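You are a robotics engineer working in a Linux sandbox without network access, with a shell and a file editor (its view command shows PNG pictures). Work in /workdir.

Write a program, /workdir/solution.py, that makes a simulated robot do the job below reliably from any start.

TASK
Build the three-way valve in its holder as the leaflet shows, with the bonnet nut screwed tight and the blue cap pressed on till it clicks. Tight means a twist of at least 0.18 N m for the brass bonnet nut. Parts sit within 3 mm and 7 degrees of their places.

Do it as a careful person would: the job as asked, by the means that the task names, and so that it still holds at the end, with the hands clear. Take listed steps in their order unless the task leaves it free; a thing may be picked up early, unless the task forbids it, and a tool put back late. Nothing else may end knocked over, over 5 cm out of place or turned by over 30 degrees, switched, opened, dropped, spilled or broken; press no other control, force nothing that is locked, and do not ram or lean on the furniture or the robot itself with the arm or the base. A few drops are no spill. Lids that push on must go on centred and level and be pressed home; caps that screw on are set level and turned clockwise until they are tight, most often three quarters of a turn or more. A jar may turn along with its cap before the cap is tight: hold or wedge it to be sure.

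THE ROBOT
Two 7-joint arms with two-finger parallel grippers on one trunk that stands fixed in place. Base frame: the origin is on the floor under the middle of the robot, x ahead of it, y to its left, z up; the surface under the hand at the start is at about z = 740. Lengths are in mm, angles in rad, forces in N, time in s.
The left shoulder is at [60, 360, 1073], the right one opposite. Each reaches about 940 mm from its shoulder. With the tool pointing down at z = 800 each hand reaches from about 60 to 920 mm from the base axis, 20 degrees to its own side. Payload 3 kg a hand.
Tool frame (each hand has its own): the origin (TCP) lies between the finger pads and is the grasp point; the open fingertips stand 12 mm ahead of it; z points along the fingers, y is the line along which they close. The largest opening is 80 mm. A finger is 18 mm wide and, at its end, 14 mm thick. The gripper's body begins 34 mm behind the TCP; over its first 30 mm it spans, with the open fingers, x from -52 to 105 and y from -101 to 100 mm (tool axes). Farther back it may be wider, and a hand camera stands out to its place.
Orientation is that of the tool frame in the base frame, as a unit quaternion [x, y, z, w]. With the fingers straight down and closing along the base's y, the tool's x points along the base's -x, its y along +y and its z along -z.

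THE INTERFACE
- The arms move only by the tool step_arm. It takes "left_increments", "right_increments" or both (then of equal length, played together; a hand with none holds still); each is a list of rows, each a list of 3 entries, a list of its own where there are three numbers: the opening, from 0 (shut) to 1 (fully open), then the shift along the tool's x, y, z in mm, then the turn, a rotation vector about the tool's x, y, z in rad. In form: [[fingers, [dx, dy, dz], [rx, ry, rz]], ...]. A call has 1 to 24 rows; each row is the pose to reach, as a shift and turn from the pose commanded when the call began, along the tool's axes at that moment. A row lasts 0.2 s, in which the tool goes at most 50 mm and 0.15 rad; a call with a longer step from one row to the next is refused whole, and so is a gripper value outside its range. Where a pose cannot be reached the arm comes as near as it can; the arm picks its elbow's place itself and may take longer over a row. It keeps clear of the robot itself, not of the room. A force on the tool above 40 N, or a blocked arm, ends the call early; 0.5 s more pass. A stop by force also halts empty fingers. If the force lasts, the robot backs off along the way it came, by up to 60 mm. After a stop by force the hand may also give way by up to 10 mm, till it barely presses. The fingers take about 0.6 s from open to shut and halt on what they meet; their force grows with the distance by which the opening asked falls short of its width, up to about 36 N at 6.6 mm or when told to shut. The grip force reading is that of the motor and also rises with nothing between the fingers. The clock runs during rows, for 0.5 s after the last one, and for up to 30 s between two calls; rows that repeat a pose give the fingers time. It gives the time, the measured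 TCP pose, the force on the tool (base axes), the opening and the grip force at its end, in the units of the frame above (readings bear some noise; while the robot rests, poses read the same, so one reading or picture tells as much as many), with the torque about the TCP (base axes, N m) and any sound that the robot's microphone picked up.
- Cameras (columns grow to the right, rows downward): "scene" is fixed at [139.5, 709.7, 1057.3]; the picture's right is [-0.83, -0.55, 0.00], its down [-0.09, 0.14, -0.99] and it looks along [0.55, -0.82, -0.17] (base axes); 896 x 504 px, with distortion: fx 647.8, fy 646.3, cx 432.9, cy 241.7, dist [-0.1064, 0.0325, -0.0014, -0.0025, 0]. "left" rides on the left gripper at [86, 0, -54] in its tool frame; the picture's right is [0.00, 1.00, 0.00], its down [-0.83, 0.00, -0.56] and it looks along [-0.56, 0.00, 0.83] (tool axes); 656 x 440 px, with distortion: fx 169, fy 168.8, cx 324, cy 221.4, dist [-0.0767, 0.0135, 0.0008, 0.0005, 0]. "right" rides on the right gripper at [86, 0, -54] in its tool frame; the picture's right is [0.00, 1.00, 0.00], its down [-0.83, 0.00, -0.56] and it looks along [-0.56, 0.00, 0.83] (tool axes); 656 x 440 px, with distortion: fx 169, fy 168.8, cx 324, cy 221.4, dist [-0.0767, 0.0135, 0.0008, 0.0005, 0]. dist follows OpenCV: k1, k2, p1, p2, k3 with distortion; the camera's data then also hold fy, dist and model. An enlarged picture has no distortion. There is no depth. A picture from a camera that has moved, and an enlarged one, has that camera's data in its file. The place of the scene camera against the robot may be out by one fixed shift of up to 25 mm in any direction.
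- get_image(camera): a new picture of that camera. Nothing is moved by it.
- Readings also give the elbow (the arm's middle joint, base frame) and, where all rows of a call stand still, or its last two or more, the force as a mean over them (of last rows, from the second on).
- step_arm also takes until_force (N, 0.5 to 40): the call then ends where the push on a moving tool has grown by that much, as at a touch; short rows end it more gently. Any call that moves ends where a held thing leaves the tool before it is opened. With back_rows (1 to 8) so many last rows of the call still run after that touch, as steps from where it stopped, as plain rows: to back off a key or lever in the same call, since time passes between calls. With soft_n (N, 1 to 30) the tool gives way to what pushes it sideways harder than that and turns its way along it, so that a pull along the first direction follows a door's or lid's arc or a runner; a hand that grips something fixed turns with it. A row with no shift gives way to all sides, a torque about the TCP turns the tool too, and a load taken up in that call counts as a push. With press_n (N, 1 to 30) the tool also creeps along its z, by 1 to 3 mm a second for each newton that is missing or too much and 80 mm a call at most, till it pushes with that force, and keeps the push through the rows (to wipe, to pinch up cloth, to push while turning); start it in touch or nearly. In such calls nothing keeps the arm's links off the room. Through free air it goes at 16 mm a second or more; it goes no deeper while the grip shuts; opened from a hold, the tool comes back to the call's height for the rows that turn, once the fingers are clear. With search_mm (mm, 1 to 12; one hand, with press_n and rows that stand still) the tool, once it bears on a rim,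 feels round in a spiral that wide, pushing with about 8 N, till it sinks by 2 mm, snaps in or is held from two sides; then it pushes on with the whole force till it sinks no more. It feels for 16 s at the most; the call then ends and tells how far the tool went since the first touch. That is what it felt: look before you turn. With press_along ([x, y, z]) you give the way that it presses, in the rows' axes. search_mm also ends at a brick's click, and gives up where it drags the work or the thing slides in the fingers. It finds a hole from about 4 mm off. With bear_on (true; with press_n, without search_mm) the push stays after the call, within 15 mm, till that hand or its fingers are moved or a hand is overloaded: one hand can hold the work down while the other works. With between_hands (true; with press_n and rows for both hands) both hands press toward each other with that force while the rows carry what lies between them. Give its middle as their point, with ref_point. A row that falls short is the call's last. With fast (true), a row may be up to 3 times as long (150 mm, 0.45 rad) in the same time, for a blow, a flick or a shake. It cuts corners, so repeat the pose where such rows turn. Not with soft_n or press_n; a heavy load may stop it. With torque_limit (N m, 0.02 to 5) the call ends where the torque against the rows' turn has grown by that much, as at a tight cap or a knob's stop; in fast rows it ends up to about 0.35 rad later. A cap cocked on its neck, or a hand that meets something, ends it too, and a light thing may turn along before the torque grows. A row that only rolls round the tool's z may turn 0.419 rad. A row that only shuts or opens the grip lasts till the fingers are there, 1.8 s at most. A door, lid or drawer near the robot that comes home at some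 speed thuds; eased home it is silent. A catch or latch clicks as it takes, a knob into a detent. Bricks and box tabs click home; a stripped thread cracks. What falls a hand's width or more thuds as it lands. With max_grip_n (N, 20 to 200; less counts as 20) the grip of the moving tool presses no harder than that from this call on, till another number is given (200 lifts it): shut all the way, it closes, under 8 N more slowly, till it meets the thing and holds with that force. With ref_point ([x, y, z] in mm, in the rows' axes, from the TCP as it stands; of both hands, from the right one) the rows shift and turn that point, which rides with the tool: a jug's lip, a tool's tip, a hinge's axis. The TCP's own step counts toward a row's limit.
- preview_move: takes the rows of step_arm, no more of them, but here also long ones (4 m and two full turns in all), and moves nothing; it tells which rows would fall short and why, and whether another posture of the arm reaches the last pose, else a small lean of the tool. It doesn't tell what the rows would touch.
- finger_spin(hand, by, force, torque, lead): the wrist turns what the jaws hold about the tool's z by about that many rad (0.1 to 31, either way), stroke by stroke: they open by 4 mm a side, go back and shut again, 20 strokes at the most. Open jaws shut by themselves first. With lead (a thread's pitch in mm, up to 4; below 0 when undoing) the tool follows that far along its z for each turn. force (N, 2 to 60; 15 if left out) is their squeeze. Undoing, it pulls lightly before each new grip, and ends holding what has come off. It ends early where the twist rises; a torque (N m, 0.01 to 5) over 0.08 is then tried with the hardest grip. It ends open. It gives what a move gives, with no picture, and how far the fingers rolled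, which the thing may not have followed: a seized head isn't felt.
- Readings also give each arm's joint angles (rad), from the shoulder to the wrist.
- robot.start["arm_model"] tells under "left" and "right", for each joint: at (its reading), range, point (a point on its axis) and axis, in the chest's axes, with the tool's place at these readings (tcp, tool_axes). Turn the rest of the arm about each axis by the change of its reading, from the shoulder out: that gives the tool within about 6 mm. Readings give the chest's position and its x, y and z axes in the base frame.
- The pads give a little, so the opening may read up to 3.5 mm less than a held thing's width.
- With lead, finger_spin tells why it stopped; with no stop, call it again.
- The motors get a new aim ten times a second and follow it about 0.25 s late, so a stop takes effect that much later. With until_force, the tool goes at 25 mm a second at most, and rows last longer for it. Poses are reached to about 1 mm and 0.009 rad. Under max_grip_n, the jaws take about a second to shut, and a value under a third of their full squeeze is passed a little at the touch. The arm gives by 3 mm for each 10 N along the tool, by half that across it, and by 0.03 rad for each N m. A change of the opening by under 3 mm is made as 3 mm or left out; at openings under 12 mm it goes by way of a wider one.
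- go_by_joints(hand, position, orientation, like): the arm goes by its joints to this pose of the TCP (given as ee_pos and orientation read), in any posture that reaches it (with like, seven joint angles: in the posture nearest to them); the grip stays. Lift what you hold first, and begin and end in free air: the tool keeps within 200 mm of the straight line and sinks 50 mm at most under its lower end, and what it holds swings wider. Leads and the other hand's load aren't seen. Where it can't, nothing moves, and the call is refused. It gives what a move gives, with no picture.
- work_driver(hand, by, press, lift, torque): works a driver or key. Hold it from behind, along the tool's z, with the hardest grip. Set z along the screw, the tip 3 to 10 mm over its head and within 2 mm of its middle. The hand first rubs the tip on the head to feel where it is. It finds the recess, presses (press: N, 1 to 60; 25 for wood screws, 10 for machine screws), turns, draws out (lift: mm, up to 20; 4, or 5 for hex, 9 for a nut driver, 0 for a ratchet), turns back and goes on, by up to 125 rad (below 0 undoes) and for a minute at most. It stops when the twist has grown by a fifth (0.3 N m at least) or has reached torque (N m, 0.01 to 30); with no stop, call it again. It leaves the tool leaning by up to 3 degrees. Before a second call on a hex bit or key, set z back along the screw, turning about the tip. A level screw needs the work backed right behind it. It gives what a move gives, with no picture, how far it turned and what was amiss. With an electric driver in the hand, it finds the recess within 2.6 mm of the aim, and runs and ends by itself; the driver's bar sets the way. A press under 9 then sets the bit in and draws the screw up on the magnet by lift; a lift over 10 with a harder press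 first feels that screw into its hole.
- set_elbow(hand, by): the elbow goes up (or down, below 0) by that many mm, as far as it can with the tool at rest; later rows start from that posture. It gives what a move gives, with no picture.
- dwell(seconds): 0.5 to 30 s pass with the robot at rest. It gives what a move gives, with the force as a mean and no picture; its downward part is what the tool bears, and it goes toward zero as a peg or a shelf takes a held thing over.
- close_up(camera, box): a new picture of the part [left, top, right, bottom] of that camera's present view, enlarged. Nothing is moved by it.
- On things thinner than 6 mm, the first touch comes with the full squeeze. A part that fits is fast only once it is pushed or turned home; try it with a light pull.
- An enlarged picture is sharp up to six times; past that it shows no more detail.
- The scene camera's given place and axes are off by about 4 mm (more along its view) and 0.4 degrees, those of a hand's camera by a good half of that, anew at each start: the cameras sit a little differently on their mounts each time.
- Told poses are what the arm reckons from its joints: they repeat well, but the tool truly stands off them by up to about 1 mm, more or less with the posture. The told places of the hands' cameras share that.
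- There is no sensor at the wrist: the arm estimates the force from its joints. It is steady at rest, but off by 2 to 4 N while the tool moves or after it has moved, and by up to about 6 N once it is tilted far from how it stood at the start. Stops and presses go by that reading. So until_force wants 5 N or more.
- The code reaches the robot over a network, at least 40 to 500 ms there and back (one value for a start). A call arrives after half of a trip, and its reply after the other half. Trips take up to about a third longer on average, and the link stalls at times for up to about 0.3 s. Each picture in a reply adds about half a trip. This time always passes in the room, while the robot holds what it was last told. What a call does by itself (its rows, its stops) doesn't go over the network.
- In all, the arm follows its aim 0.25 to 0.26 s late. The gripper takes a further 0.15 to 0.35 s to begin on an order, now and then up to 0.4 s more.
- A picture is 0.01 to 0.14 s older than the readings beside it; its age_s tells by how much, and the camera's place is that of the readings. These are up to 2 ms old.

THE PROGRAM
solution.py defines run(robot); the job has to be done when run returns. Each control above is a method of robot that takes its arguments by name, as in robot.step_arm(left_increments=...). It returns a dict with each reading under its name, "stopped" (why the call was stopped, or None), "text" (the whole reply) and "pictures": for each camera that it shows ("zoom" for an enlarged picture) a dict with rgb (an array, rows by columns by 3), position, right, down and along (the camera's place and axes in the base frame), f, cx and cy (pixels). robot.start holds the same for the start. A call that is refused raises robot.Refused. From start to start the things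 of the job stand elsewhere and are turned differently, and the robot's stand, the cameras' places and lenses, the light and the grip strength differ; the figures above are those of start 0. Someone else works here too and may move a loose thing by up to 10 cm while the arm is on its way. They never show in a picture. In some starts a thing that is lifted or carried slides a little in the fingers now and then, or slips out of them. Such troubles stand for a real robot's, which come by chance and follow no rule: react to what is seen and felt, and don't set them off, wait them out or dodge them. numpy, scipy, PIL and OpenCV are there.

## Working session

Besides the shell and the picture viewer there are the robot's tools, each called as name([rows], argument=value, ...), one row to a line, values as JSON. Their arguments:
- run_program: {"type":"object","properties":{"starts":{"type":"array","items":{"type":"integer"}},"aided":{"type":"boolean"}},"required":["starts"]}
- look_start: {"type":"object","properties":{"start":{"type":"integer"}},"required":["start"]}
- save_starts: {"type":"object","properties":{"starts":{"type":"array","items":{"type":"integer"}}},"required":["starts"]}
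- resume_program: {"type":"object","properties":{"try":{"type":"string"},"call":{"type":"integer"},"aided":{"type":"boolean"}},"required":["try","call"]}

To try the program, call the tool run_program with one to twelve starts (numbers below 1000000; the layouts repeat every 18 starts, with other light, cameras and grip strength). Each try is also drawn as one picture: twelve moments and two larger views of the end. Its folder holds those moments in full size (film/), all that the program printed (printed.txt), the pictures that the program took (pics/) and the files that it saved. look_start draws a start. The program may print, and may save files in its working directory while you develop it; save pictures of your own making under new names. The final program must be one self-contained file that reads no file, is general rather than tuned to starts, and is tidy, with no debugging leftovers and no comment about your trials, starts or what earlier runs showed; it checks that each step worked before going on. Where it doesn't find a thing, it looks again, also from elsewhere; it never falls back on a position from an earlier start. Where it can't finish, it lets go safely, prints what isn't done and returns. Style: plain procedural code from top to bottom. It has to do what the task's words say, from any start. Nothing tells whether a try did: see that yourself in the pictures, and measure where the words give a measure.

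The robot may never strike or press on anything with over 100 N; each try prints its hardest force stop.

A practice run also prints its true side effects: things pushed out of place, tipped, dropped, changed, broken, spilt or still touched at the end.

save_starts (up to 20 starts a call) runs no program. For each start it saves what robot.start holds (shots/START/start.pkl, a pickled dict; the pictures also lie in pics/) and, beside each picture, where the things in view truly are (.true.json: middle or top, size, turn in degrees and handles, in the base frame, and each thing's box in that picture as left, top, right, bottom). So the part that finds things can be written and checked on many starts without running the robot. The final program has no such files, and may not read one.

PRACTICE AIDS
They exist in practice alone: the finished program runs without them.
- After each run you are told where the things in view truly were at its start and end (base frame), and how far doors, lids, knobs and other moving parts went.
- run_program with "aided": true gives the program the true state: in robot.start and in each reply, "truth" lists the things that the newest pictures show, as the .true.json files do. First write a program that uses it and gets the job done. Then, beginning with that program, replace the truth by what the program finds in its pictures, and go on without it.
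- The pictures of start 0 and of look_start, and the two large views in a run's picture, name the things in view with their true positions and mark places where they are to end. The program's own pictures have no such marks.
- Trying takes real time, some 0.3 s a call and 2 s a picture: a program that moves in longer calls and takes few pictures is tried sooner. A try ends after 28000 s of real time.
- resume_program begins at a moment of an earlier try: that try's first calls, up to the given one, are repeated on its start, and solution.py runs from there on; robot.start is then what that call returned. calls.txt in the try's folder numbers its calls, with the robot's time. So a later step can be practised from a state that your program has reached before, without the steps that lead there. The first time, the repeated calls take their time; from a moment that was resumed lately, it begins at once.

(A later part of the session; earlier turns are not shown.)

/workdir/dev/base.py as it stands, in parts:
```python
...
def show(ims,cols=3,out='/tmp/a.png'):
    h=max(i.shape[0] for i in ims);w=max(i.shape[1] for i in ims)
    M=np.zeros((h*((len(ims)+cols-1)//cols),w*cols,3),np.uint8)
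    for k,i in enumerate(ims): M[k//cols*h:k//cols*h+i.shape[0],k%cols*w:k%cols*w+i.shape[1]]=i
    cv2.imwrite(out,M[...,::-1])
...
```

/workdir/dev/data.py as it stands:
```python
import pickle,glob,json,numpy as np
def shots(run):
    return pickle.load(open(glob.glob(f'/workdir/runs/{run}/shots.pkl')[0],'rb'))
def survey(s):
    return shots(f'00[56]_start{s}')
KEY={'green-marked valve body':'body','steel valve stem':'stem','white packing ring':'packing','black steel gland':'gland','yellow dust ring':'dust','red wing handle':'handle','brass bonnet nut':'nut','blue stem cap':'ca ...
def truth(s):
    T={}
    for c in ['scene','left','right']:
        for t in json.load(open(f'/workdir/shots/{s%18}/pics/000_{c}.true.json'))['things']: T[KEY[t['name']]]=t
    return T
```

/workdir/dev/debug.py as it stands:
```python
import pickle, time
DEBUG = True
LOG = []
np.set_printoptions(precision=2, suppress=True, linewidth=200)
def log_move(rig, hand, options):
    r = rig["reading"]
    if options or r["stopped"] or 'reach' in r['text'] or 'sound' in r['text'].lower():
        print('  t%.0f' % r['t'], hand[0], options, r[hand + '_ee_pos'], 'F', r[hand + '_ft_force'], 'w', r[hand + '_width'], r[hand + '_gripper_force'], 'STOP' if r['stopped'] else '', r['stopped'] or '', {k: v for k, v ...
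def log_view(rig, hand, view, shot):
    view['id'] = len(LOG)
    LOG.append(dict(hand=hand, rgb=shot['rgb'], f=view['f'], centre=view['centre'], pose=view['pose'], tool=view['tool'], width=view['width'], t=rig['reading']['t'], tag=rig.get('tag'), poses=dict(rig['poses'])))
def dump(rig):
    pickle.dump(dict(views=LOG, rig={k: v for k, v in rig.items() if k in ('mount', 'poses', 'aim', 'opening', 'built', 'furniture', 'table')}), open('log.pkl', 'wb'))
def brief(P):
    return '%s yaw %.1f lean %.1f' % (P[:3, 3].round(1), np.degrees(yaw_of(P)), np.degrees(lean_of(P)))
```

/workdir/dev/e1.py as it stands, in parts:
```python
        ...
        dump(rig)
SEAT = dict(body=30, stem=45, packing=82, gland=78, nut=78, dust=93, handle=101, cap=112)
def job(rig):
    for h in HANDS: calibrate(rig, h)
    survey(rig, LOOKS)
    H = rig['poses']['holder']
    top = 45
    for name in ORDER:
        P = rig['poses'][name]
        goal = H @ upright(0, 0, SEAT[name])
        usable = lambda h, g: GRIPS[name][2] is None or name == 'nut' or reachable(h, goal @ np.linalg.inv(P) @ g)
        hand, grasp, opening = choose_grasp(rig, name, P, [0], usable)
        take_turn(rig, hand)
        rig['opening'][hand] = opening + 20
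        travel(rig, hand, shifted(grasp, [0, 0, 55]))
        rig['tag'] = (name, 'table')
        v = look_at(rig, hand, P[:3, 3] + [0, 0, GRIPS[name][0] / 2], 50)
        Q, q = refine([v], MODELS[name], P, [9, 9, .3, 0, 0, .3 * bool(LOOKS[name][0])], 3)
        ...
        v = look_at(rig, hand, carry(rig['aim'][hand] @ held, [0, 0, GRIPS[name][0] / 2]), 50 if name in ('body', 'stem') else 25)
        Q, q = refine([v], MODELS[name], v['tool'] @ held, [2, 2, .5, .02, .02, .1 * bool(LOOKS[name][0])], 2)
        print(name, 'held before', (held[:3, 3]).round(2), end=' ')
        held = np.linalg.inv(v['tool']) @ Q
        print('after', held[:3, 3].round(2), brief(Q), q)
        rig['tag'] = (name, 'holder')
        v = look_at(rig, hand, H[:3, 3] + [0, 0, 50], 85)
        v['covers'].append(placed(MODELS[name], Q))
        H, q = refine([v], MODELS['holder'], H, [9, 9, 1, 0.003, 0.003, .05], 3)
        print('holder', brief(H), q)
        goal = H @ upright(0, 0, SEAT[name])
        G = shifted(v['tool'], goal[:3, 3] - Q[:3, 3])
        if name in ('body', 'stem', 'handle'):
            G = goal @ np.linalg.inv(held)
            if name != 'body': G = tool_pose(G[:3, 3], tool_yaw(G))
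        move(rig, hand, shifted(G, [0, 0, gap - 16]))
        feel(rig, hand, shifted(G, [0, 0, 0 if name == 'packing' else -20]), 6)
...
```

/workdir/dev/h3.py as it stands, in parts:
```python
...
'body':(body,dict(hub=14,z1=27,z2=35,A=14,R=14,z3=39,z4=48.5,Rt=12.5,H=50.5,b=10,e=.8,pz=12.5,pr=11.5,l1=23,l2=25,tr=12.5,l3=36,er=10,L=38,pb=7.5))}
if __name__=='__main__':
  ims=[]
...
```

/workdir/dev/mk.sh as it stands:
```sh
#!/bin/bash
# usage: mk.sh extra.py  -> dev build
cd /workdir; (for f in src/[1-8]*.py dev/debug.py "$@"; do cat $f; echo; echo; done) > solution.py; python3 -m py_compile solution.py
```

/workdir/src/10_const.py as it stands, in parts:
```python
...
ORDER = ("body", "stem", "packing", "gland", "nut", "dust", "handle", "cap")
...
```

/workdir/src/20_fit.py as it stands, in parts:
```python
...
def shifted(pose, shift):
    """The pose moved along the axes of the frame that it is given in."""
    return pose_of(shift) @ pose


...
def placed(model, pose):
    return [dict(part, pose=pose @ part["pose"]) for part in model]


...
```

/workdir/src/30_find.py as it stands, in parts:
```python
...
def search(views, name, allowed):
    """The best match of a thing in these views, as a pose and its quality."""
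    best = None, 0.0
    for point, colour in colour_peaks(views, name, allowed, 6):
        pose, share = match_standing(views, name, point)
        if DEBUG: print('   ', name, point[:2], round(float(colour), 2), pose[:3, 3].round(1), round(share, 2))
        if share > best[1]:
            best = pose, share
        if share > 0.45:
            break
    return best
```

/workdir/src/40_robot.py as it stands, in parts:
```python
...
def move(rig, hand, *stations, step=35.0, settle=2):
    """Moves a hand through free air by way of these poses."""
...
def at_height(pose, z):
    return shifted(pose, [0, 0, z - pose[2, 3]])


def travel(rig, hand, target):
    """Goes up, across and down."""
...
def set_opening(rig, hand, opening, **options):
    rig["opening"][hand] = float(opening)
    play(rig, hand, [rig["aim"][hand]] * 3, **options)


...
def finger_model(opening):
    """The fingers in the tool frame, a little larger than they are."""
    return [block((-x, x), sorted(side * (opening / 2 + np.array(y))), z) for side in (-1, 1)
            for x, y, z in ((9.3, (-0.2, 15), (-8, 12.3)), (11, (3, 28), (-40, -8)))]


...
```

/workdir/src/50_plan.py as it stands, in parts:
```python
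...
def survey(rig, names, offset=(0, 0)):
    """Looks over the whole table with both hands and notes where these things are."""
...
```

run_program(starts=[8])

```text
start 8: the program crashed; ended at 214 s after 107 calls; force stops 0; side effects: none; picture: runs/008_start8/film.png
truly, at the start (base frame, mm): green-marked valve body middle [701.0, -42.0, 765.0], turned 106.0 degrees; steel valve stem middle [396.0, 21.0, 778.0], turned 78.0 degrees; white packing ring middle [654.0, 60.0, 744.0], turned -171.0 degrees; black steel gland middle [541.0, -156.0, 746.0], turned 150.0 degrees; yellow dust ring middle [752.0, 93.0, 744.0], turned -85.0 degrees; red wing handle middle [742.0, -205.0, 748.0], turned 8.0 degrees; brass bonnet nut middle [640.0, -187.0, 751.0], turned 25.0 degrees; blue stem cap middle [445.0, -104.0, 746.0], turned -19.0 degrees; plug stand middle [600.0, 250.0, 747.0], turned -90.0 degrees
truly, at the end (base frame, mm): green-marked valve body middle [537.0, -29.0, 795.0], turned -90.0 degrees; steel valve stem middle [549.0, -29.0, 825.0], turned -91.0 degrees; white packing ring middle [549.0, -30.0, 814.0], turned -167.0 degrees; black steel gland middle [553.0, -157.0, 746.0], turned 138.0 degrees; yellow dust ring middle [752.0, 93.0, 744.0], turned -85.0 degrees; red wing handle middle [742.0, -205.0, 748.0], turned 8.0 degrees; brass bonnet nut middle [640.0, -187.0, 751.0], turned 25.0 degrees; blue stem cap middle [445.0, -104.0, 746.0], turned -19.0 degrees; leaflet middle [925.0, -25.0, 873.0], turned -84.0 degrees; plug stand middle [600.0, 250.0, 747.0], turned -90.0 degrees
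   
  t126 l {'max_grip_n': 200} [396.5, 20.9, 808.3] F [0.6, -0.9, 0.5] w 6.4 33.3   
stem held before [-0.1  -0.8  68.08] after [ 0.14 -0.56 67.96] [549.5 -29.3 849.7] yaw -90.1 lean 0.8 0.5934959349593496
holder [548.1 -29.3 738.9] yaw -90.0 lean 0.0 0.595968448729185
  t144 l {'until_force': 6} [548.5, -30.2, 854.8] F [-0.3, -0.9, 1.9] w 6.2 33.1 STOP stopped in row 22 (left hand): the force on the tool changed by as much as was asked; the commanded pose now lies on the row's line, as far along as the tool got 
stem down at [-0.18  1.08 48.17]
packing left table [653.7  60.5 740.3] yaw -0.0 lean 0.0 0.7315634218289085
  t170 l {'until_force': 8} [654.3, 60.4, 753.4] F [-0.3, -1.2, 0.5] w 41.4 0.0   
  t172 l {'max_grip_n': 200} [654.3, 60.4, 753.6] F [-0.3, -1.1, 0.5] w 18.2 32.5   
packing held before [ 0.07 -0.19 13.64] after [ 0.17 -0.08 13.25] [548.2 -29.5 892.5] yaw -0.8 lean 0.5 0.8597560975609756
holder [548.4 -30.3 738.6] yaw -89.9 lean 0.0 0.5652920962199313
  t186 l {'until_force': 6} [549.2, -30.2, 833.8] F [0.9, 0.7, 0.6] w 18.2 32.6   
packing down at [-0.36  0.17 82.12]
gland left table [ 541.2 -155.6  740.3] yaw 0.0 lean 0.0 0.8333333333333334
  t209 l {'until_force': 8} [541.7, -156.7, 757.1] F [-0.9, 0.8, 0.2] w 48.2 0.1   
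  t211 l {'max_grip_n': 200} [541.5, -156.7, 757.2] F [-0.7, 0.7, 0.2] w 24.6 33.4   
  t213 l {} [542.1, -156.2, 882.9] F [-1.1, -0.1, -0.6] w 0.0 25.0 STOP stopped in row 4 (left hand): the held thing left the tool; the commanded pose is now the measured one 
Traceback (most recent call last):
  File "solution.py", line 815, in run
    job(rig)
    ~~~^^^^^
  File "solution.py", line 851, in job
    travel(rig, hand, shifted(G, [0, 0, gap + 10]))
    ~~~~~~^^^^^^^^^^^^^^^^^^^^^^^^^^^^^^^^^^^^^^^^^
  File "solution.py", line 604, in travel
    move(rig, hand, at_height(start, max(height, start[2, 3])), at_height(target, height), target)
    ~~~~^^^^^^^^^^^^^^^^^^^^^^^^^^^^^^^^^^^^^^^^^^^^^^^^^^^^^^^^^^^^^^^^^^^^^^^^^^^^^^^^^^^^^^^^^^
  File "solution.py", line 586, in move
    raise Trouble(f"the {hand} arm was stopped on its way ({stopped})")
<run_path>.Trouble: the left arm was stopped on its way (stopped in row 4 (left hand): the held thing left the tool; the commanded pose is now the measured one)
```

```bash
cd /workdir && cat > dev/v.py <<'EOF'
# usage: v.py run cols scale filter...   (filter: substring of tag, or ids)
from base import *
def load(run):
    return pickle.load(open(sorted(glob.glob(f'/workdir/runs/{run}*/log.pkl'))[0],'rb'))
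def toview(l):
    return dict(l,image=cv2.GaussianBlur(l['rgb'].astype(np.float32),(0,0),0.7),fields={},covers=[placed(finger_model(l['width']),l['tool'])])
if __name__=='__main__':
    L=load(sys.argv[1])['views'];k=float(sys.argv[3]);ims=[]
    for i,l in enumerate(L):
        t=' '.join(map(str,l['tag'] or ()))
        if any(f==str(i) or (not f.isdigit() and f in t) for f in sys.argv[4:]):
            im=cv2.resize(np.clip(255*(l['rgb']/255)**.75,0,255).astype(np.uint8),None,fx=k,fy=k,interpolation=cv2.INTER_AREA)
            cv2.putText(im,f'{i} {t} t{l["t"]:.0f}',(4,14),0,.5,(255,255,0),1);ims.append(im)
    show(ims,int(sys.argv[2]))
EOF
head -32 runs/008_start8/printed.txt | cut -c1-220; cd dev; python3 v.py 008 4 .7 body stem packing gland
```

```text
calib left [-4.5 -0.2  2.6] 0.97
calib right [-4.3 -0.8  6.5] 0.94
    holder [548. -30.] 0.49 [550.1 -30.3 740.4] 0.71
survey holder [550.1 -30.3 740.4] 0.71
    stand [600. 250.] 0.41 [599.8 249.8 740.1] 0.85
survey stand [599.8 249.8 740.1] 0.85
    body [694. -46.] 0.34 [690.  -45.4 740.5] 0.72
survey body [690.  -45.4 740.5] 0.72
    nut [ 640. -186.] 0.46 [ 640.3 -187.1  740.4] 0.71
survey nut [ 640.3 -187.1  740.4] 0.71
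    handle [ 742. -206.] 0.41 [ 742.5 -205.7  740.1] 0.69
survey handle [ 742.5 -205.7  740.1] 0.69
    gland [ 542. -158.] 0.37 [ 541.5 -156.1  740.4] 0.79
survey gland [ 541.5 -156.1  740.4] 0.79
    dust [750.  92.] 0.45 [752.4  92.1 740. ] 0.78
survey dust [752.4  92.1 740. ] 0.78
    packing [652.  62.] 0.31 [653.9  59.7 740.2] 0.71
survey packing [653.9  59.7 740.2] 0.71
    stem [396.  20.] 0.44 [395.9  20.1 740.3] 0.68
survey stem [395.9  20.1 740.3] 0.68
    cap [ 446. -104.] 0.49 [ 445.2 -104.5  740.4] 0.88
survey cap [ 445.2 -104.5  740.4] 0.88
body right table [689.  -44.9 740.6] yaw 106.1 lean 0.0 0.6827309236947792
  t77 r {'until_force': 8} [690.2, -44.8, 783.3] F [2.0, -1.1, 1.4] w 50.0 0.0   
  t79 r {'max_grip_n': 200} [690.1, -44.7, 783.5] F [1.3, -1.2, 1.9] w 27.8 32.6   
body held before [-0.3  -0.12 42.95] after [ 0.38 -0.12 42.91] [551.6 -29.9 815.6] yaw -90.4 lean 0.2 0.6810344827586207
holder [548.1 -29.5 739.3] yaw -90.1 lean 0.1 0.9077306733167082
  t95 r {'until_force': 6} [548.6, -28.6, 813.7] F [0.7, -2.3, -3.0] w 27.8 33.1 STOP stopped in row 13 (right hand): the force on the tool changed by as much as was asked; the commanded pose now lies on the row's line, 
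body down at [-0.55  0.53 31.24]
stem left table [396.1  20.7 740.4] yaw 78.3 lean 0.0 0.6672760511882998
  t124 l {'until_force': 8} [396.5, 20.8, 808.2] F [0.4, -0.7, 0.4] w 29.0 0.1   
  t126 l {'max_grip_n': 200} [396.5, 20.9, 808.3] F [0.6, -0.9, 0.5] w 6.4 33.3   
```

View /tmp/a.png

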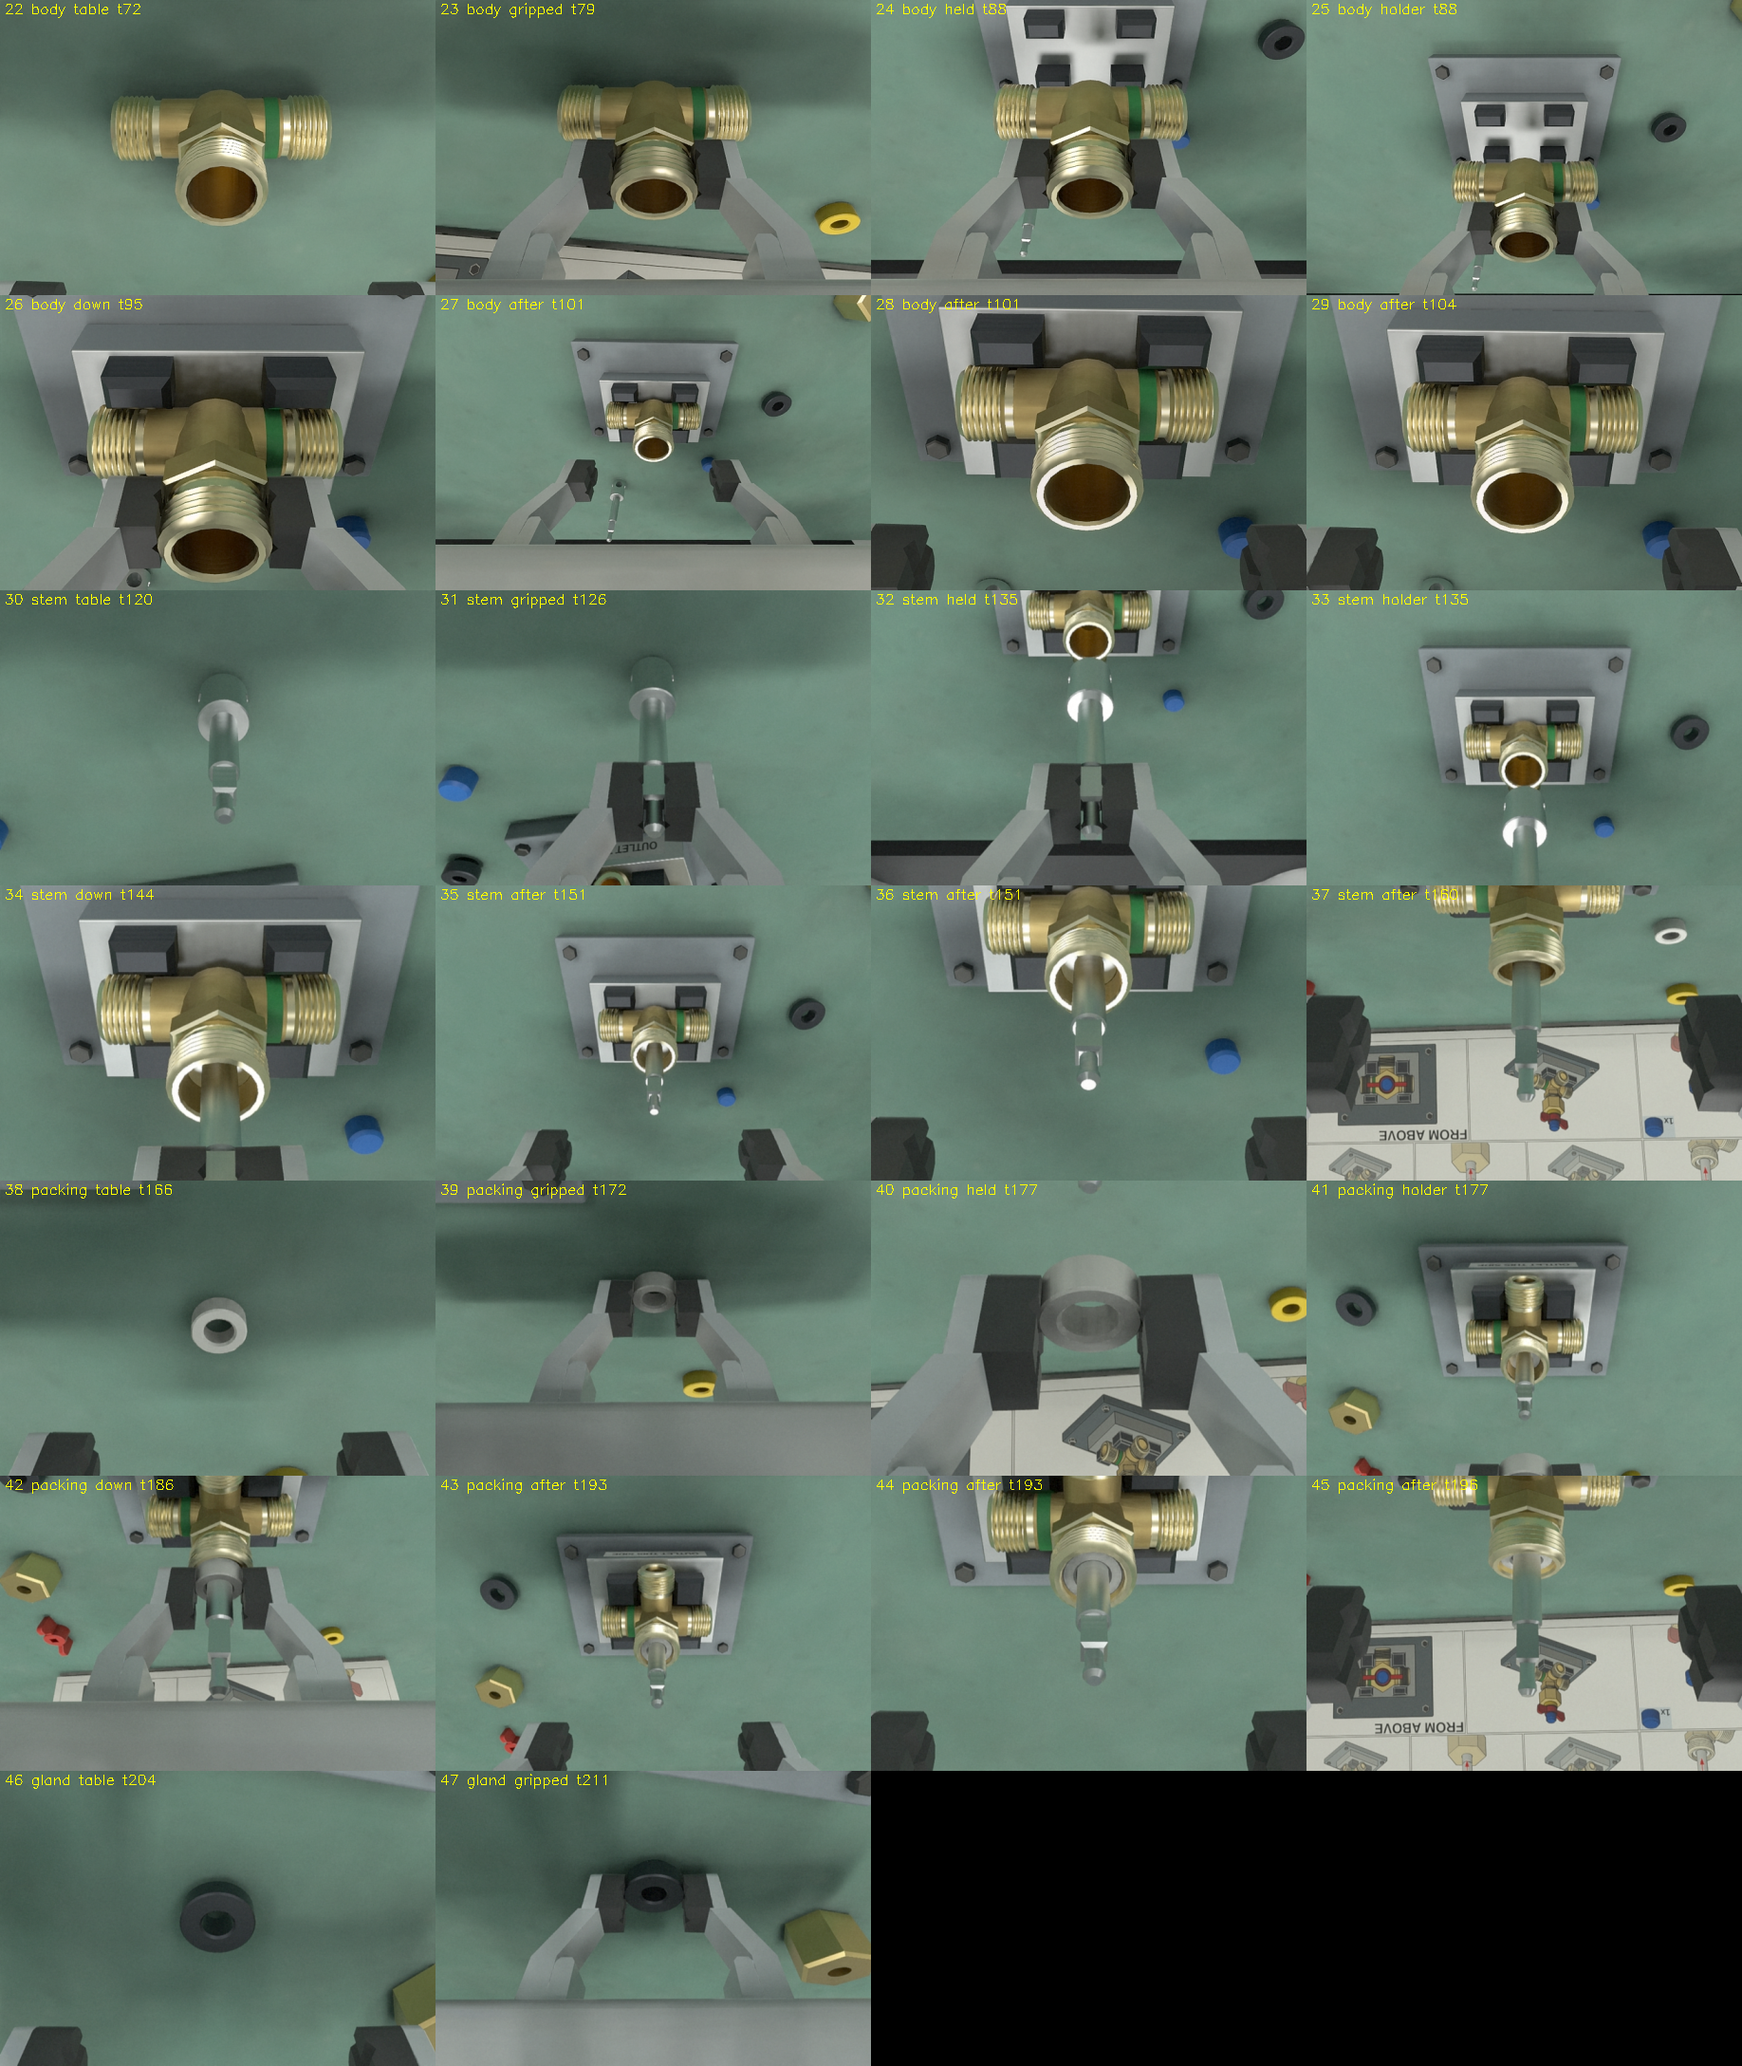

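```bash
cd /workdir && python3 - <<'EOF'
s=open('dev/e1.py').read()
s=s.replace('''    for name in ORDER:
        P = rig['poses'][name]
''','''    todo = list(ORDER)
    while todo:
        name = todo.pop(0)
        P = rig['poses'][name]
''')
s=s.replace('''        travel(rig, hand, shifted(G, [0, 0, gap + 10]))
''','''        try:
            travel(rig, hand, shifted(G, [0, 0, gap + 10]))
        except Trouble as e:
            print(e)
            set_opening(rig, hand, 80)
            move(rig, hand, at_height(rig['aim'][hand], 1000))
            survey(rig, [name]); todo.insert(0, name)
            continue
''')
s=s.replace("SEAT = dict(body=30, stem=45,","SEAT = dict(body=30, stem=47,")
s=s.replace("[9, 9, 1, 0.003, 0.003, .05]","[9, 9, .03, 0.003, 0.003, .05]").replace("H = rig['poses']['holder']","H = at_height(rig['poses']['holder'],740)")
open('dev/e1.py','w').write(s)
s=open('dev/debug.py').read()
s=s.replace("r['stopped'] or '', {k","(r['stopped'] or '')[:75], {k")
open('dev/debug.py','w').write(s)
s=open('src/30_find.py').read()
s=s.replace("        if DEBUG: print('   ', name","        if DEBUG and share<.45: print('   ', name")
open('src/30_find.py','w').write(s)
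EOF
dev/mk.sh dev/e1.py
```

```text
(no output)
```

run_program(starts=[8])

```text
start 8: the program ran to its end; ended at 620 s after 272 calls; force stops 0; side effects: none; picture: runs/009_start8/film.png
truly, at the start (base frame, mm): green-marked valve body middle [701.0, -42.0, 765.0], turned 106.0 degrees; steel valve stem middle [396.0, 21.0, 778.0], turned 78.0 degrees; white packing ring middle [654.0, 60.0, 744.0], turned -171.0 degrees; black steel gland middle [541.0, -156.0, 746.0], turned 150.0 degrees; yellow dust ring middle [752.0, 93.0, 744.0], turned -85.0 degrees; red wing handle middle [742.0, -205.0, 748.0], turned 8.0 degrees; brass bonnet nut middle [640.0, -187.0, 751.0], turned 25.0 degrees; blue stem cap middle [445.0, -104.0, 746.0], turned -19.0 degrees; plug stand middle [600.0, 250.0, 747.0], turned -90.0 degrees
truly, at the end (base frame, mm): green-marked valve body middle [538.0, -31.0, 795.0], turned -91.0 degrees; steel valve stem middle [550.0, -31.0, 824.0], turned -92.0 degrees; white packing ring middle [550.0, -31.0, 814.0], turned -153.0 degrees; black steel gland middle [550.0, -31.0, 824.0], turned -134.0 degrees; yellow dust ring middle [550.0, -30.0, 838.0], turned -85.0 degrees; red wing handle middle [550.0, -31.0, 850.0], turned -93.0 degrees; brass bonnet nut middle [550.0, -31.0, 823.0], turned -95.0 degrees; blue stem cap middle [550.0, -31.0, 862.0], turned -51.0 degrees; plug stand middle [600.0, 250.0, 747.0], turned -90.0 degrees
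 23.0 32.8 STOP stopped in row 20 (left hand): the force on the tool changed by as much as  
dust down at [ 0.23  0.25 94.46]
handle right table [ 739.7 -204.4  740.1] yaw 8.1 lean 0.0 0.408130081300813
  t549 r {'until_force': 8} [740.3, -203.9, 753.3] F [1.7, -1.6, 0.2] w 42.8 0.0   
  t551 r {'max_grip_n': 200} [740.3, -203.9, 753.2] F [1.6, -1.6, 0.1] w 20.9 32.7   
handle held before [ 0.14  0.28 13.21] after [-0.5   0.03 12.53] [550.4 -29.8 895.3] yaw -88.0 lean 2.8 0.28328173374613
holder [549.2 -29.2 740. ] yaw -90.1 lean 0.1 0.634963768115942
  t564 r {'until_force': 6} [550.3, -28.7, 865.3] F [-1.4, 0.7, 1.0] w 20.5 32.7 STOP stopped in row 10 (right hand): the force on the tool changed by as much as 
handle down at [ -0.65   0.17 112.8 ]
cap right table [ 444.2 -103.7  740.4] yaw -0.0 lean 0.0 0.9362745098039216
  t586 r {'until_force': 8} [445.6, -103.7, 753.8] F [-0.6, -0.9, -0.1] w 39.5 0.0   
  t588 r {'max_grip_n': 200} [445.7, -103.6, 753.9] F [-0.6, -1.0, -0.2] w 17.2 33.2   
cap held before [ 0.26  0.17 13.68] after [-0.19 -0.04 13.93] [549.8 -28.9 892.9] yaw -30.3 lean 0.3 0.7719298245614035
holder [549.2 -30.1 740. ] yaw -90.2 lean 0.2 0.5784061696658098
  t599 r {'until_force': 6} [550.3, -30.2, 870.2] F [0.6, -3.8, 0.2] w 17.2 33.0 STOP stopped in row 8 (right hand): the force on the tool changed by as much as  
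cap down at [  0.53   0.42 116.29]
  t604 r {'until_force': 25} [550.8, -30.0, 870.2] F [0.8, -2.7, 3.1] w 17.2 32.9 STOP stopped in row 13 (right hand): the force on the tool changed by as much as 
t: 603.7
left_ee_pos: [398.8, 398.4, 1001.7]
left_orientation: [0.0, 1.0, 0.001, 0.002]
left_ft_force: [0.6, -0.7, 0.0]
left_moment: [0.07, -0.01, -0.13]
left_width: 70.0
left_gripper_force: 0.1
left_joint angles: [1.171, -1.421, -1.134, 2.697, -1.117, 1.614, 0.77]
left_elbow: [9.0, 672.1, 1155.1]
right_ee_pos: [550.8, -30.0, 870.2]
right_orientation: [0.001, 1.0, 0.001, -0.001]
right_ft_force: [0.8, -2.7, 3.1]
right_moment: [0.12, -0.11, 0.05]
right_width: 17.2
right_gripper_force: 32.9
right_joint angles: [1.492, 0.679, -0.949, 2.019, 0.759, 0.843, 0.105]
right_elbow: [145.1, -130.0, 1288.9]
right joints allow a turn about the tool's z of: [2.094, -4.887]
chest position: [-0.2, -0.2, 1073.1]
chest axes: [[1.0, 0.0, 0.0001], [0.0, 1.0, 0.0001], [-0.0001, -0.0001, 1.0]]
stopped in row 13 (right hand): the force on the tool changed by as much as was asked; the commanded pose now lies on the row's line, as far along as the tool got
```

```bash
cd /workdir; sed -n '25,200p' runs/009_start8/printed.txt | grep -vE "^(left|right|chest)_?(ori|elb|joint| pos| axes)|until_force': 8|max_grip" | cut -c1-330 | head -70; cd dev; python3 v.py 009 4 .7 "gland down" "gland after" "nut down" "nut spun" "nut after" "dust after" "handle held" "handle down" "handle after" "cap down" "cap after"
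```

```text
body down at [-0.26 -0.14 30.8 ]
stem left table [396.1  20.6 740.3] yaw 77.7 lean 0.0 0.6697588126159555
stem held before [ 0.42 -0.04 68.31] after [ 1.06  0.2  68.18] [549.6 -31.2 850.3] yaw -89.9 lean 0.8 0.553475935828877
holder [548.2 -29.7 740. ] yaw -90.0 lean 0.1 0.5460930640913082
  t197 l {'until_force': 6} [548.1, -29.6, 854.8] F [-0.6, -1.2, 0.4] w 6.2 32.8 STOP stopped in row 22 (left hand): the force on the tool changed by as much as  
stem down at [-0.15  1.2  46.61]
packing left table [653.2  60.6 740.4] yaw -0.0 lean 0.0 0.744807121661721
packing held before [ 0.18 -0.07 13.58] after [-0.07 -0.08 13.12] [548.3 -30.4 894.2] yaw 0.5 lean 0.6 0.8416149068322981
holder [549.8 -30.3 740. ] yaw -90.1 lean 0.1 0.7478559176672385
  t237 l {'until_force': 6} [551.4, -30.2, 866.9] F [-0.3, -1.3, 0.6] w 18.1 33.6 STOP stopped in row 10 (left hand): the force on the tool changed by as much as  
packing down at [ -0.39   1.26 113.76]
gland left table [ 541.3 -155.9  740.3] yaw -0.0 lean 0.0 0.8383084577114428
gland held before [ 0.04 -0.1  17.02] after [-0.28 -0.02 17.01] [550.9 -30.1 892.3] yaw 79.6 lean 0.3 0.7121588089330024
holder [550.1 -30.1 740. ] yaw -90.0 lean 0.1 0.7534364261168385
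  t276 l {'until_force': 6} [550.1, -30.5, 836.8] F [-0.9, -1.0, 0.1] w 24.7 33.1   
  t278 l {'until_force': 6} [550.3, -30.3, 835.4] F [-0.4, -0.6, 2.1] w 24.7 32.9 STOP stopped in row 3 (left hand): the force on the tool changed by as much as w 
gland down at [ 0.07 -0.11 78.59]
nut right table [ 639.9 -187.   740.5] yaw 25.1 lean 0.0 0.8861003861003861
  t310 r {} [625.2, -157.6, 956.5] F [1.0, -0.6, 0.6] w 0.0 26.1 STOP stopped in row 8 (right hand): the held thing left the tool; the commanded  
the right arm was stopped on its way (stopped in row 8 (right hand): the held thing left the tool; the commanded pose is now the measured one)
survey nut [ 640.1 -187.9  740.2] 0.71
nut right table [ 639.9 -187.6  740.4] yaw 25.0 lean 0.0 0.8435114503816794
nut held before [ 0.23  0.42 20.79] after [ 0.99  0.   20.06] [548.8 -29.4 895. ] yaw 30.2 lean 0.5 0.66796875
holder [549.4 -30.3 740. ] yaw -90.1 lean 0.1 0.68
  t368 r {'until_force': 6} [552.6, -30.0, 841.7] F [2.5, 0.3, 2.2] w 33.7 32.9   
  t369 r {'until_force': 6} [552.3, -30.0, 841.7] F [2.0, 0.3, 0.9] w 33.7 32.8 STOP stopped in row 2 (right hand): the force on the tool changed by as much as  
nut down at [-0.22  0.62 81.67]
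t: 423.8
left_ee_pos: [399.8, 399.7, 999.7]
left_ft_force: [-0.9, -0.3, 0.9]
left_mean force: [-0.89, -0.4, 0.98]
left_moment: [0.13, -0.15, -0.16]
left_width: 69.7
left_gripper_force: 0.1
right_ee_pos: [550.1, -30.7, 839.1]
right_ft_force: [-0.7, -0.7, -0.4]
right_mean force: [-0.72, -0.57, -0.38]
right_moment: [-0.07, -0.26, 0.04]
right_width: 51.6
right_gripper_force: 0.0
fingers rolled: 12.008
strokes: 6
t: 474.8
left_ee_pos: [399.8, 399.7, 999.7]
left_ft_force: [0.0, -0.5, 0.3]
left_mean force: [0.04, -0.66, 0.24]
left_moment: [-0.04, -0.06, -0.22]
left_width: 69.7
left_gripper_force: 0.1
right_ee_pos: [549.3, -31.0, 838.0]
right_ft_force: [1.0, 0.1, 1.5]
right_mean force: [1.0, 0.19, 1.48]
right_moment: [-0.14, -0.16, 0.03]
right_width: 51.8
right_gripper_force: 0.0
fingers rolled: 8.622
strokes: 6
stopped: the twist at the wrist rose to the torque asked for
dust left table [752.2  92.9 740.2] yaw -0.0 lean 0.0 0.8193384223918575
dust held before [-0.07  0.39 13.26] after [-0.48 -0.07 13.2 ] [549.7 -29.9 893.6] yaw 0.0 lean 0.2 0.9301075268817204
holder [550.  -30.1 740. ] yaw -90.1 lean 0.1 0.6689536878216124
  t518 l {'until_force': 6} [550.1, -30.6, 847.5] F [-0.6, -0.7, 2.0] w 23.0 32.8 STOP stopped in row 20 (left hand): the force on the tool changed by as much as  
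dust down at [ 0.23  0.25 94.46]
handle right table [ 739.7 -204.4  740.1] yaw 8.1 lean 0.0 0.408130081300813
handle held before [ 0.14  0.28 13.21] after [-0.5   0.03 12.53] [550.4 -29.8 895.3] yaw -88.0 lean 2.8 0.28328173374613
holder [549.2 -29.2 740. ] yaw -90.1 lean 0.1 0.634963768115942
  t564 r {'until_force': 6} [550.3, -28.7, 865.3] F [-1.4, 0.7, 1.0] w 20.5 32.7 STOP stopped in row 10 (right hand): the force on the tool changed by as much as 
handle down at [ -0.65   0.17 112.8 ]
cap right table [ 444.2 -103.7  740.4] yaw -0.0 lean 0.0 0.9362745098039216
cap held before [ 0.26  0.17 13.68] after [-0.19 -0.04 13.93] [549.8 -28.9 892.9] yaw -30.3 lean 0.3 0.7719298245614035
```

View /tmp/a.png

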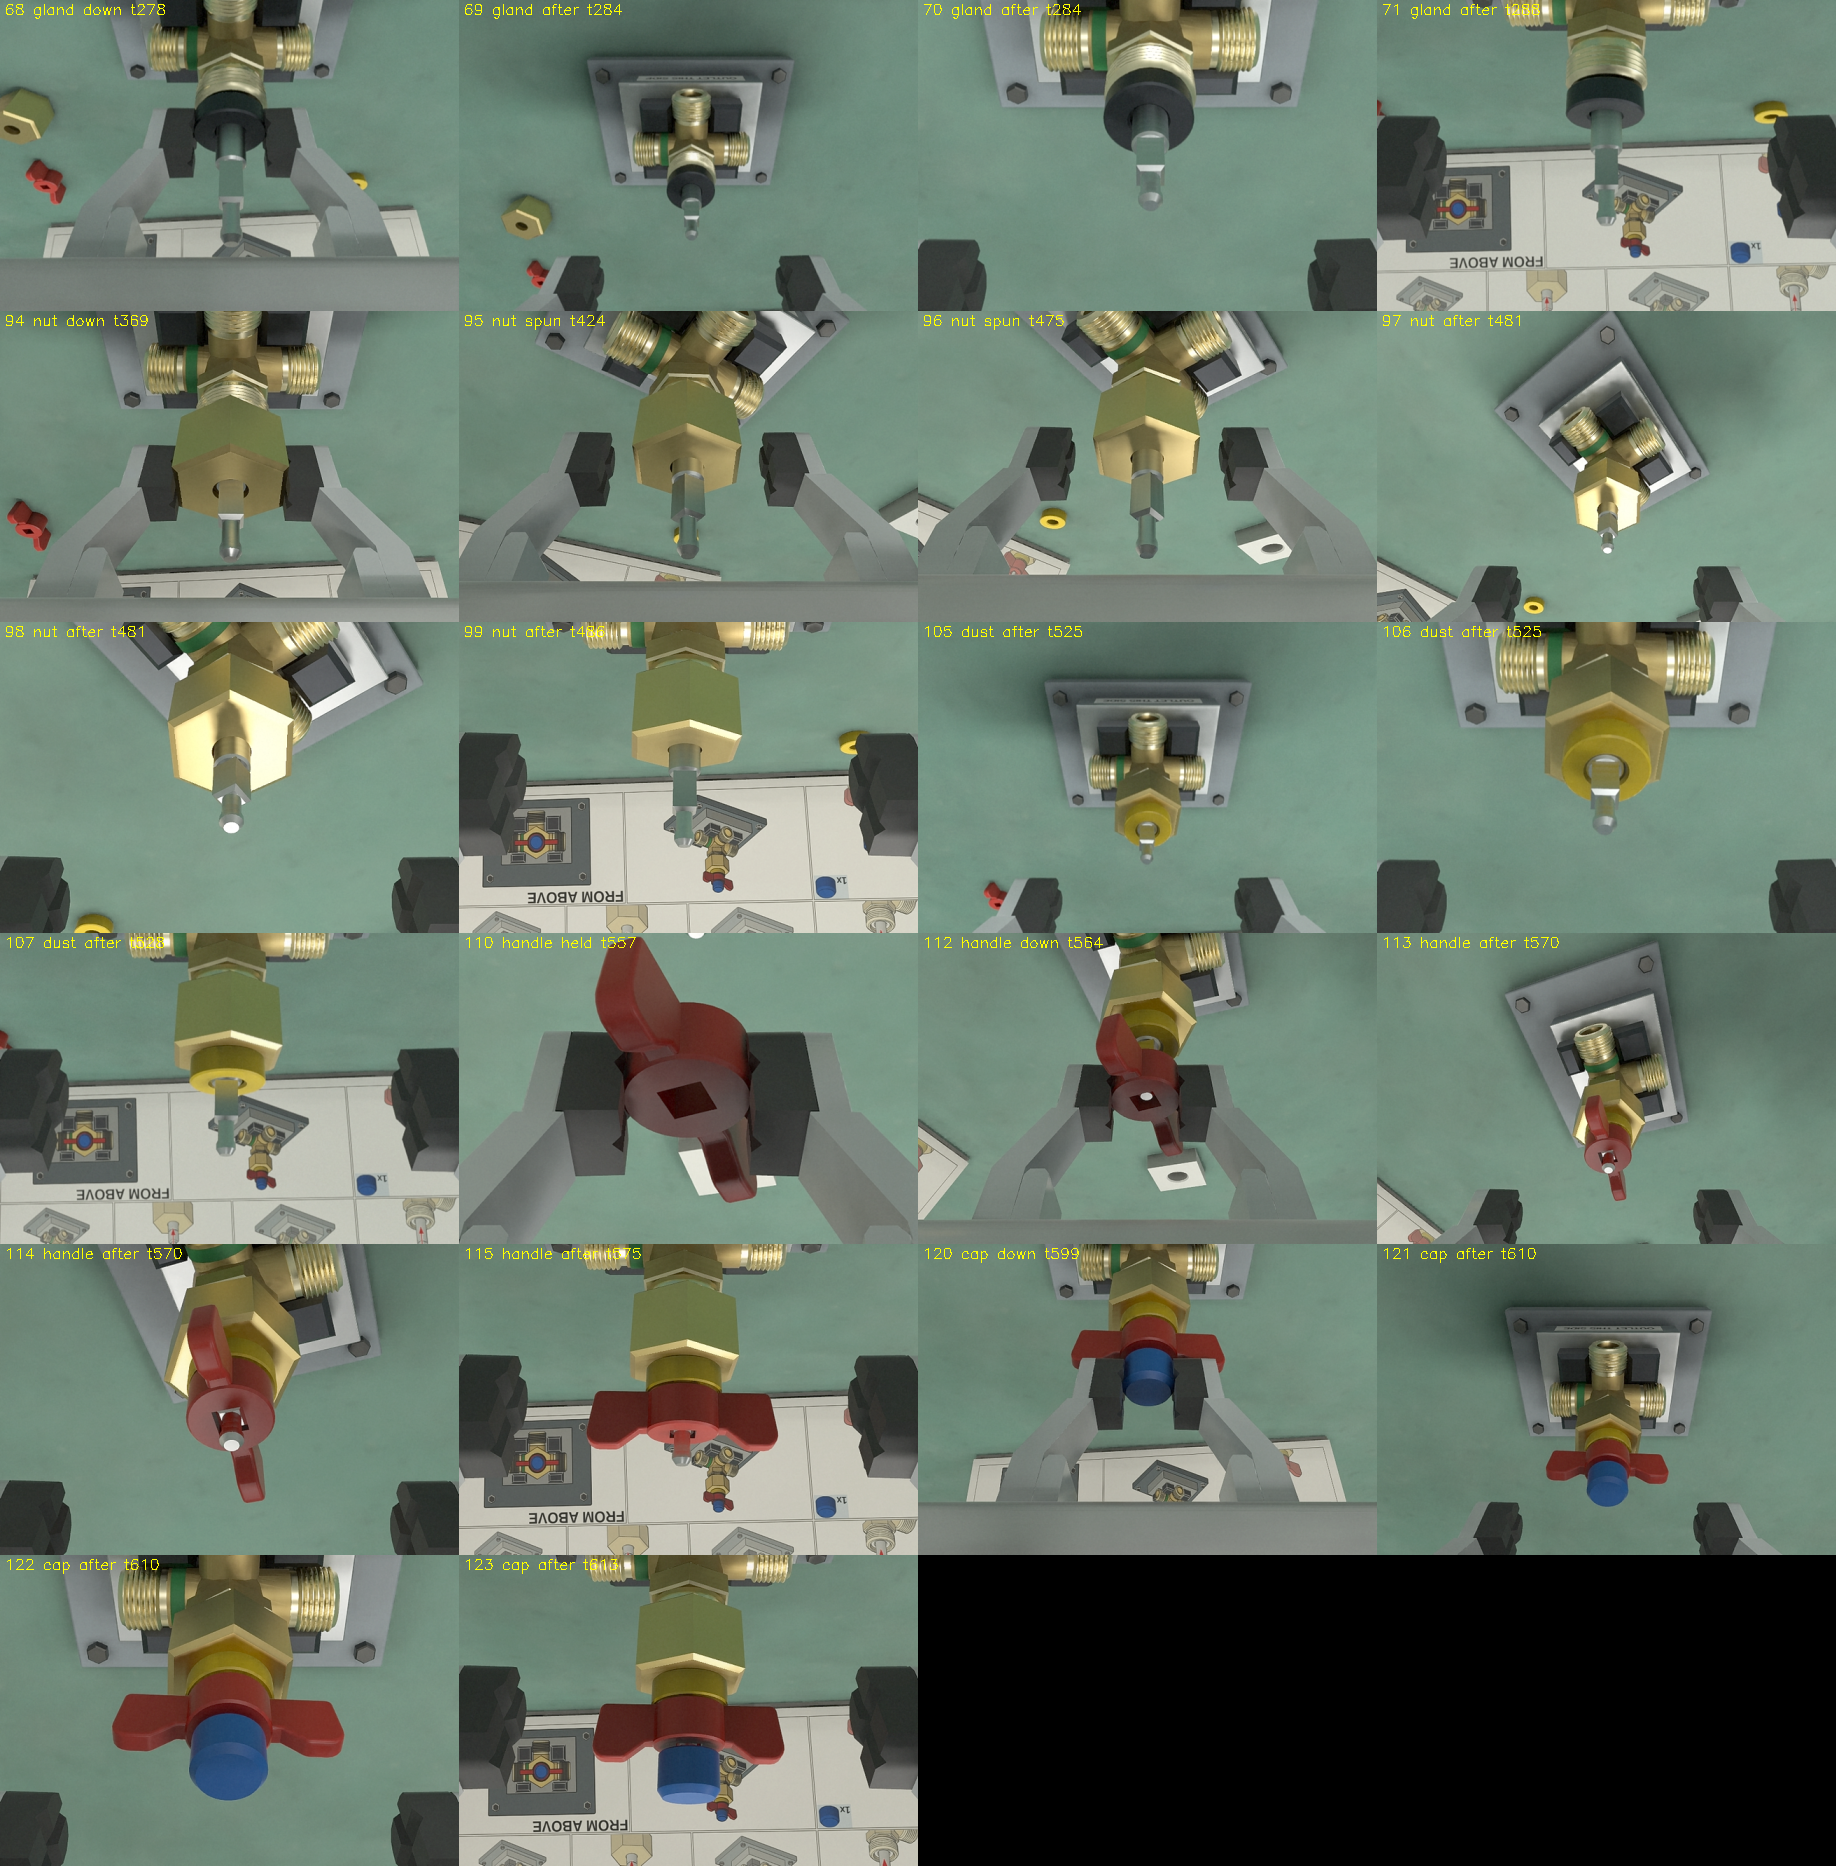

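```bash
cd /workdir; sed -n '13,25p' runs/009_start8/printed.txt | cut -c1-200; grep -nE "^(stopped|fingers|strokes|sound|heard)" runs/009_start8/printed.txt; grep -n "finger_spin" -B3 -A3 runs/009_start8/calls.txt | cut -c1-200; tail -28 runs/009_start8/calls.txt | cut -c1-160; ls runs/009_start8; cd dev;  python3 v.py 009 4 .7 "body table" "packing down" "packing after" "packing held" "nut gripped" "nut table"
```

```text
body right table [688.7 -44.8 740.5] yaw 106.1 lean 0.0 0.6666666666666666
  t77 r {'until_force': 8} [690.6, -44.5, 783.3] F [2.7, -0.9, 1.0] w 50.0 0.1   
  t79 r {'max_grip_n': 200} [690.4, -44.4, 783.6] F [2.3, -1.1, 1.3] w 27.8 33.2   
  t82 r {} [691.1, -44.3, 890.3] F [-2.5, -0.5, -0.4] w 0.0 25.5 STOP stopped in row 4 (right hand): the held thing left the tool; the commanded  
the right arm was stopped on its way (stopped in row 4 (right hand): the held thing left the tool; the commanded pose is now the measured one)
survey body [689.4 -45.6 740.5] 0.72
body right table [688.2 -45.  740.5] yaw 106.2 lean 0.0 0.648582995951417
  t130 r {'until_force': 8} [689.3, -44.7, 783.2] F [0.8, 0.6, 1.1] w 49.9 0.1   
  t132 r {'max_grip_n': 200} [689.3, -44.9, 782.7] F [-0.7, -0.6, 1.4] w 27.8 33.0   
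body held before [ 0.09 -0.14 42.26] after [ 0.5  -0.2  42.24] [551.5 -29.7 815.7] yaw -90.0 lean 0.5 0.6616052060737527
holder [548.4 -29.7 740. ] yaw -90.1 lean 0.1 0.8469259723964868
  t148 r {'until_force': 6} [548.8, -29.6, 812.9] F [1.1, -0.9, -0.7] w 27.8 33.6 STOP stopped in row 12 (right hand): the force on the tool changed by as much as 
body down at [-0.26 -0.14 30.8 ]
83:fingers rolled: 12.008
84:strokes: 6
106:fingers rolled: 8.622
107:strokes: 6
108:stopped: the twist at the wrist rose to the torque asked for
151:stopped in row 13 (right hand): the force on the tool changed by as much as was asked; the commanded pose now lies on the row's line, as far along as the tool got
193-193 367.9 s step_arm
194-194 369.4 s step_arm
195-195 370.0 s close_up
196:196 423.8 s finger_spin
197-197 424.3 s close_up
198:198 474.8 s finger_spin
199-199 475.4 s close_up
200-200 477.3 s step_arm
201-201 479.2 s step_arm
245 570.1 s step_arm
246 570.6 s close_up
247 571.4 s close_up
248 575.4 s step_arm
249 575.8 s close_up
250 578.0 s step_arm
251 581.8 s step_arm
252 582.4 s close_up
253 584.2 s step_arm
254 586.5 s step_arm
255 588.5 s step_arm
256 589.2 s close_up
257 593.3 s step_arm
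258 593.8 s close_up
259 594.7 s close_up
260 596.6 s step_arm
261 599.4 s step_arm
262 599.9 s close_up
263 603.7 s step_arm
264 605.7 s step_arm
265 607.4 s step_arm
266 609.6 s step_arm
267 610.1 s close_up
268 610.9 s close_up
269 613.1 s step_arm
270 613.6 s close_up
271 615.6 s step_arm
272 620.0 s step_arm
calls.txt
film
film.png
log.pkl
pics
printed.txt
solution.py
```

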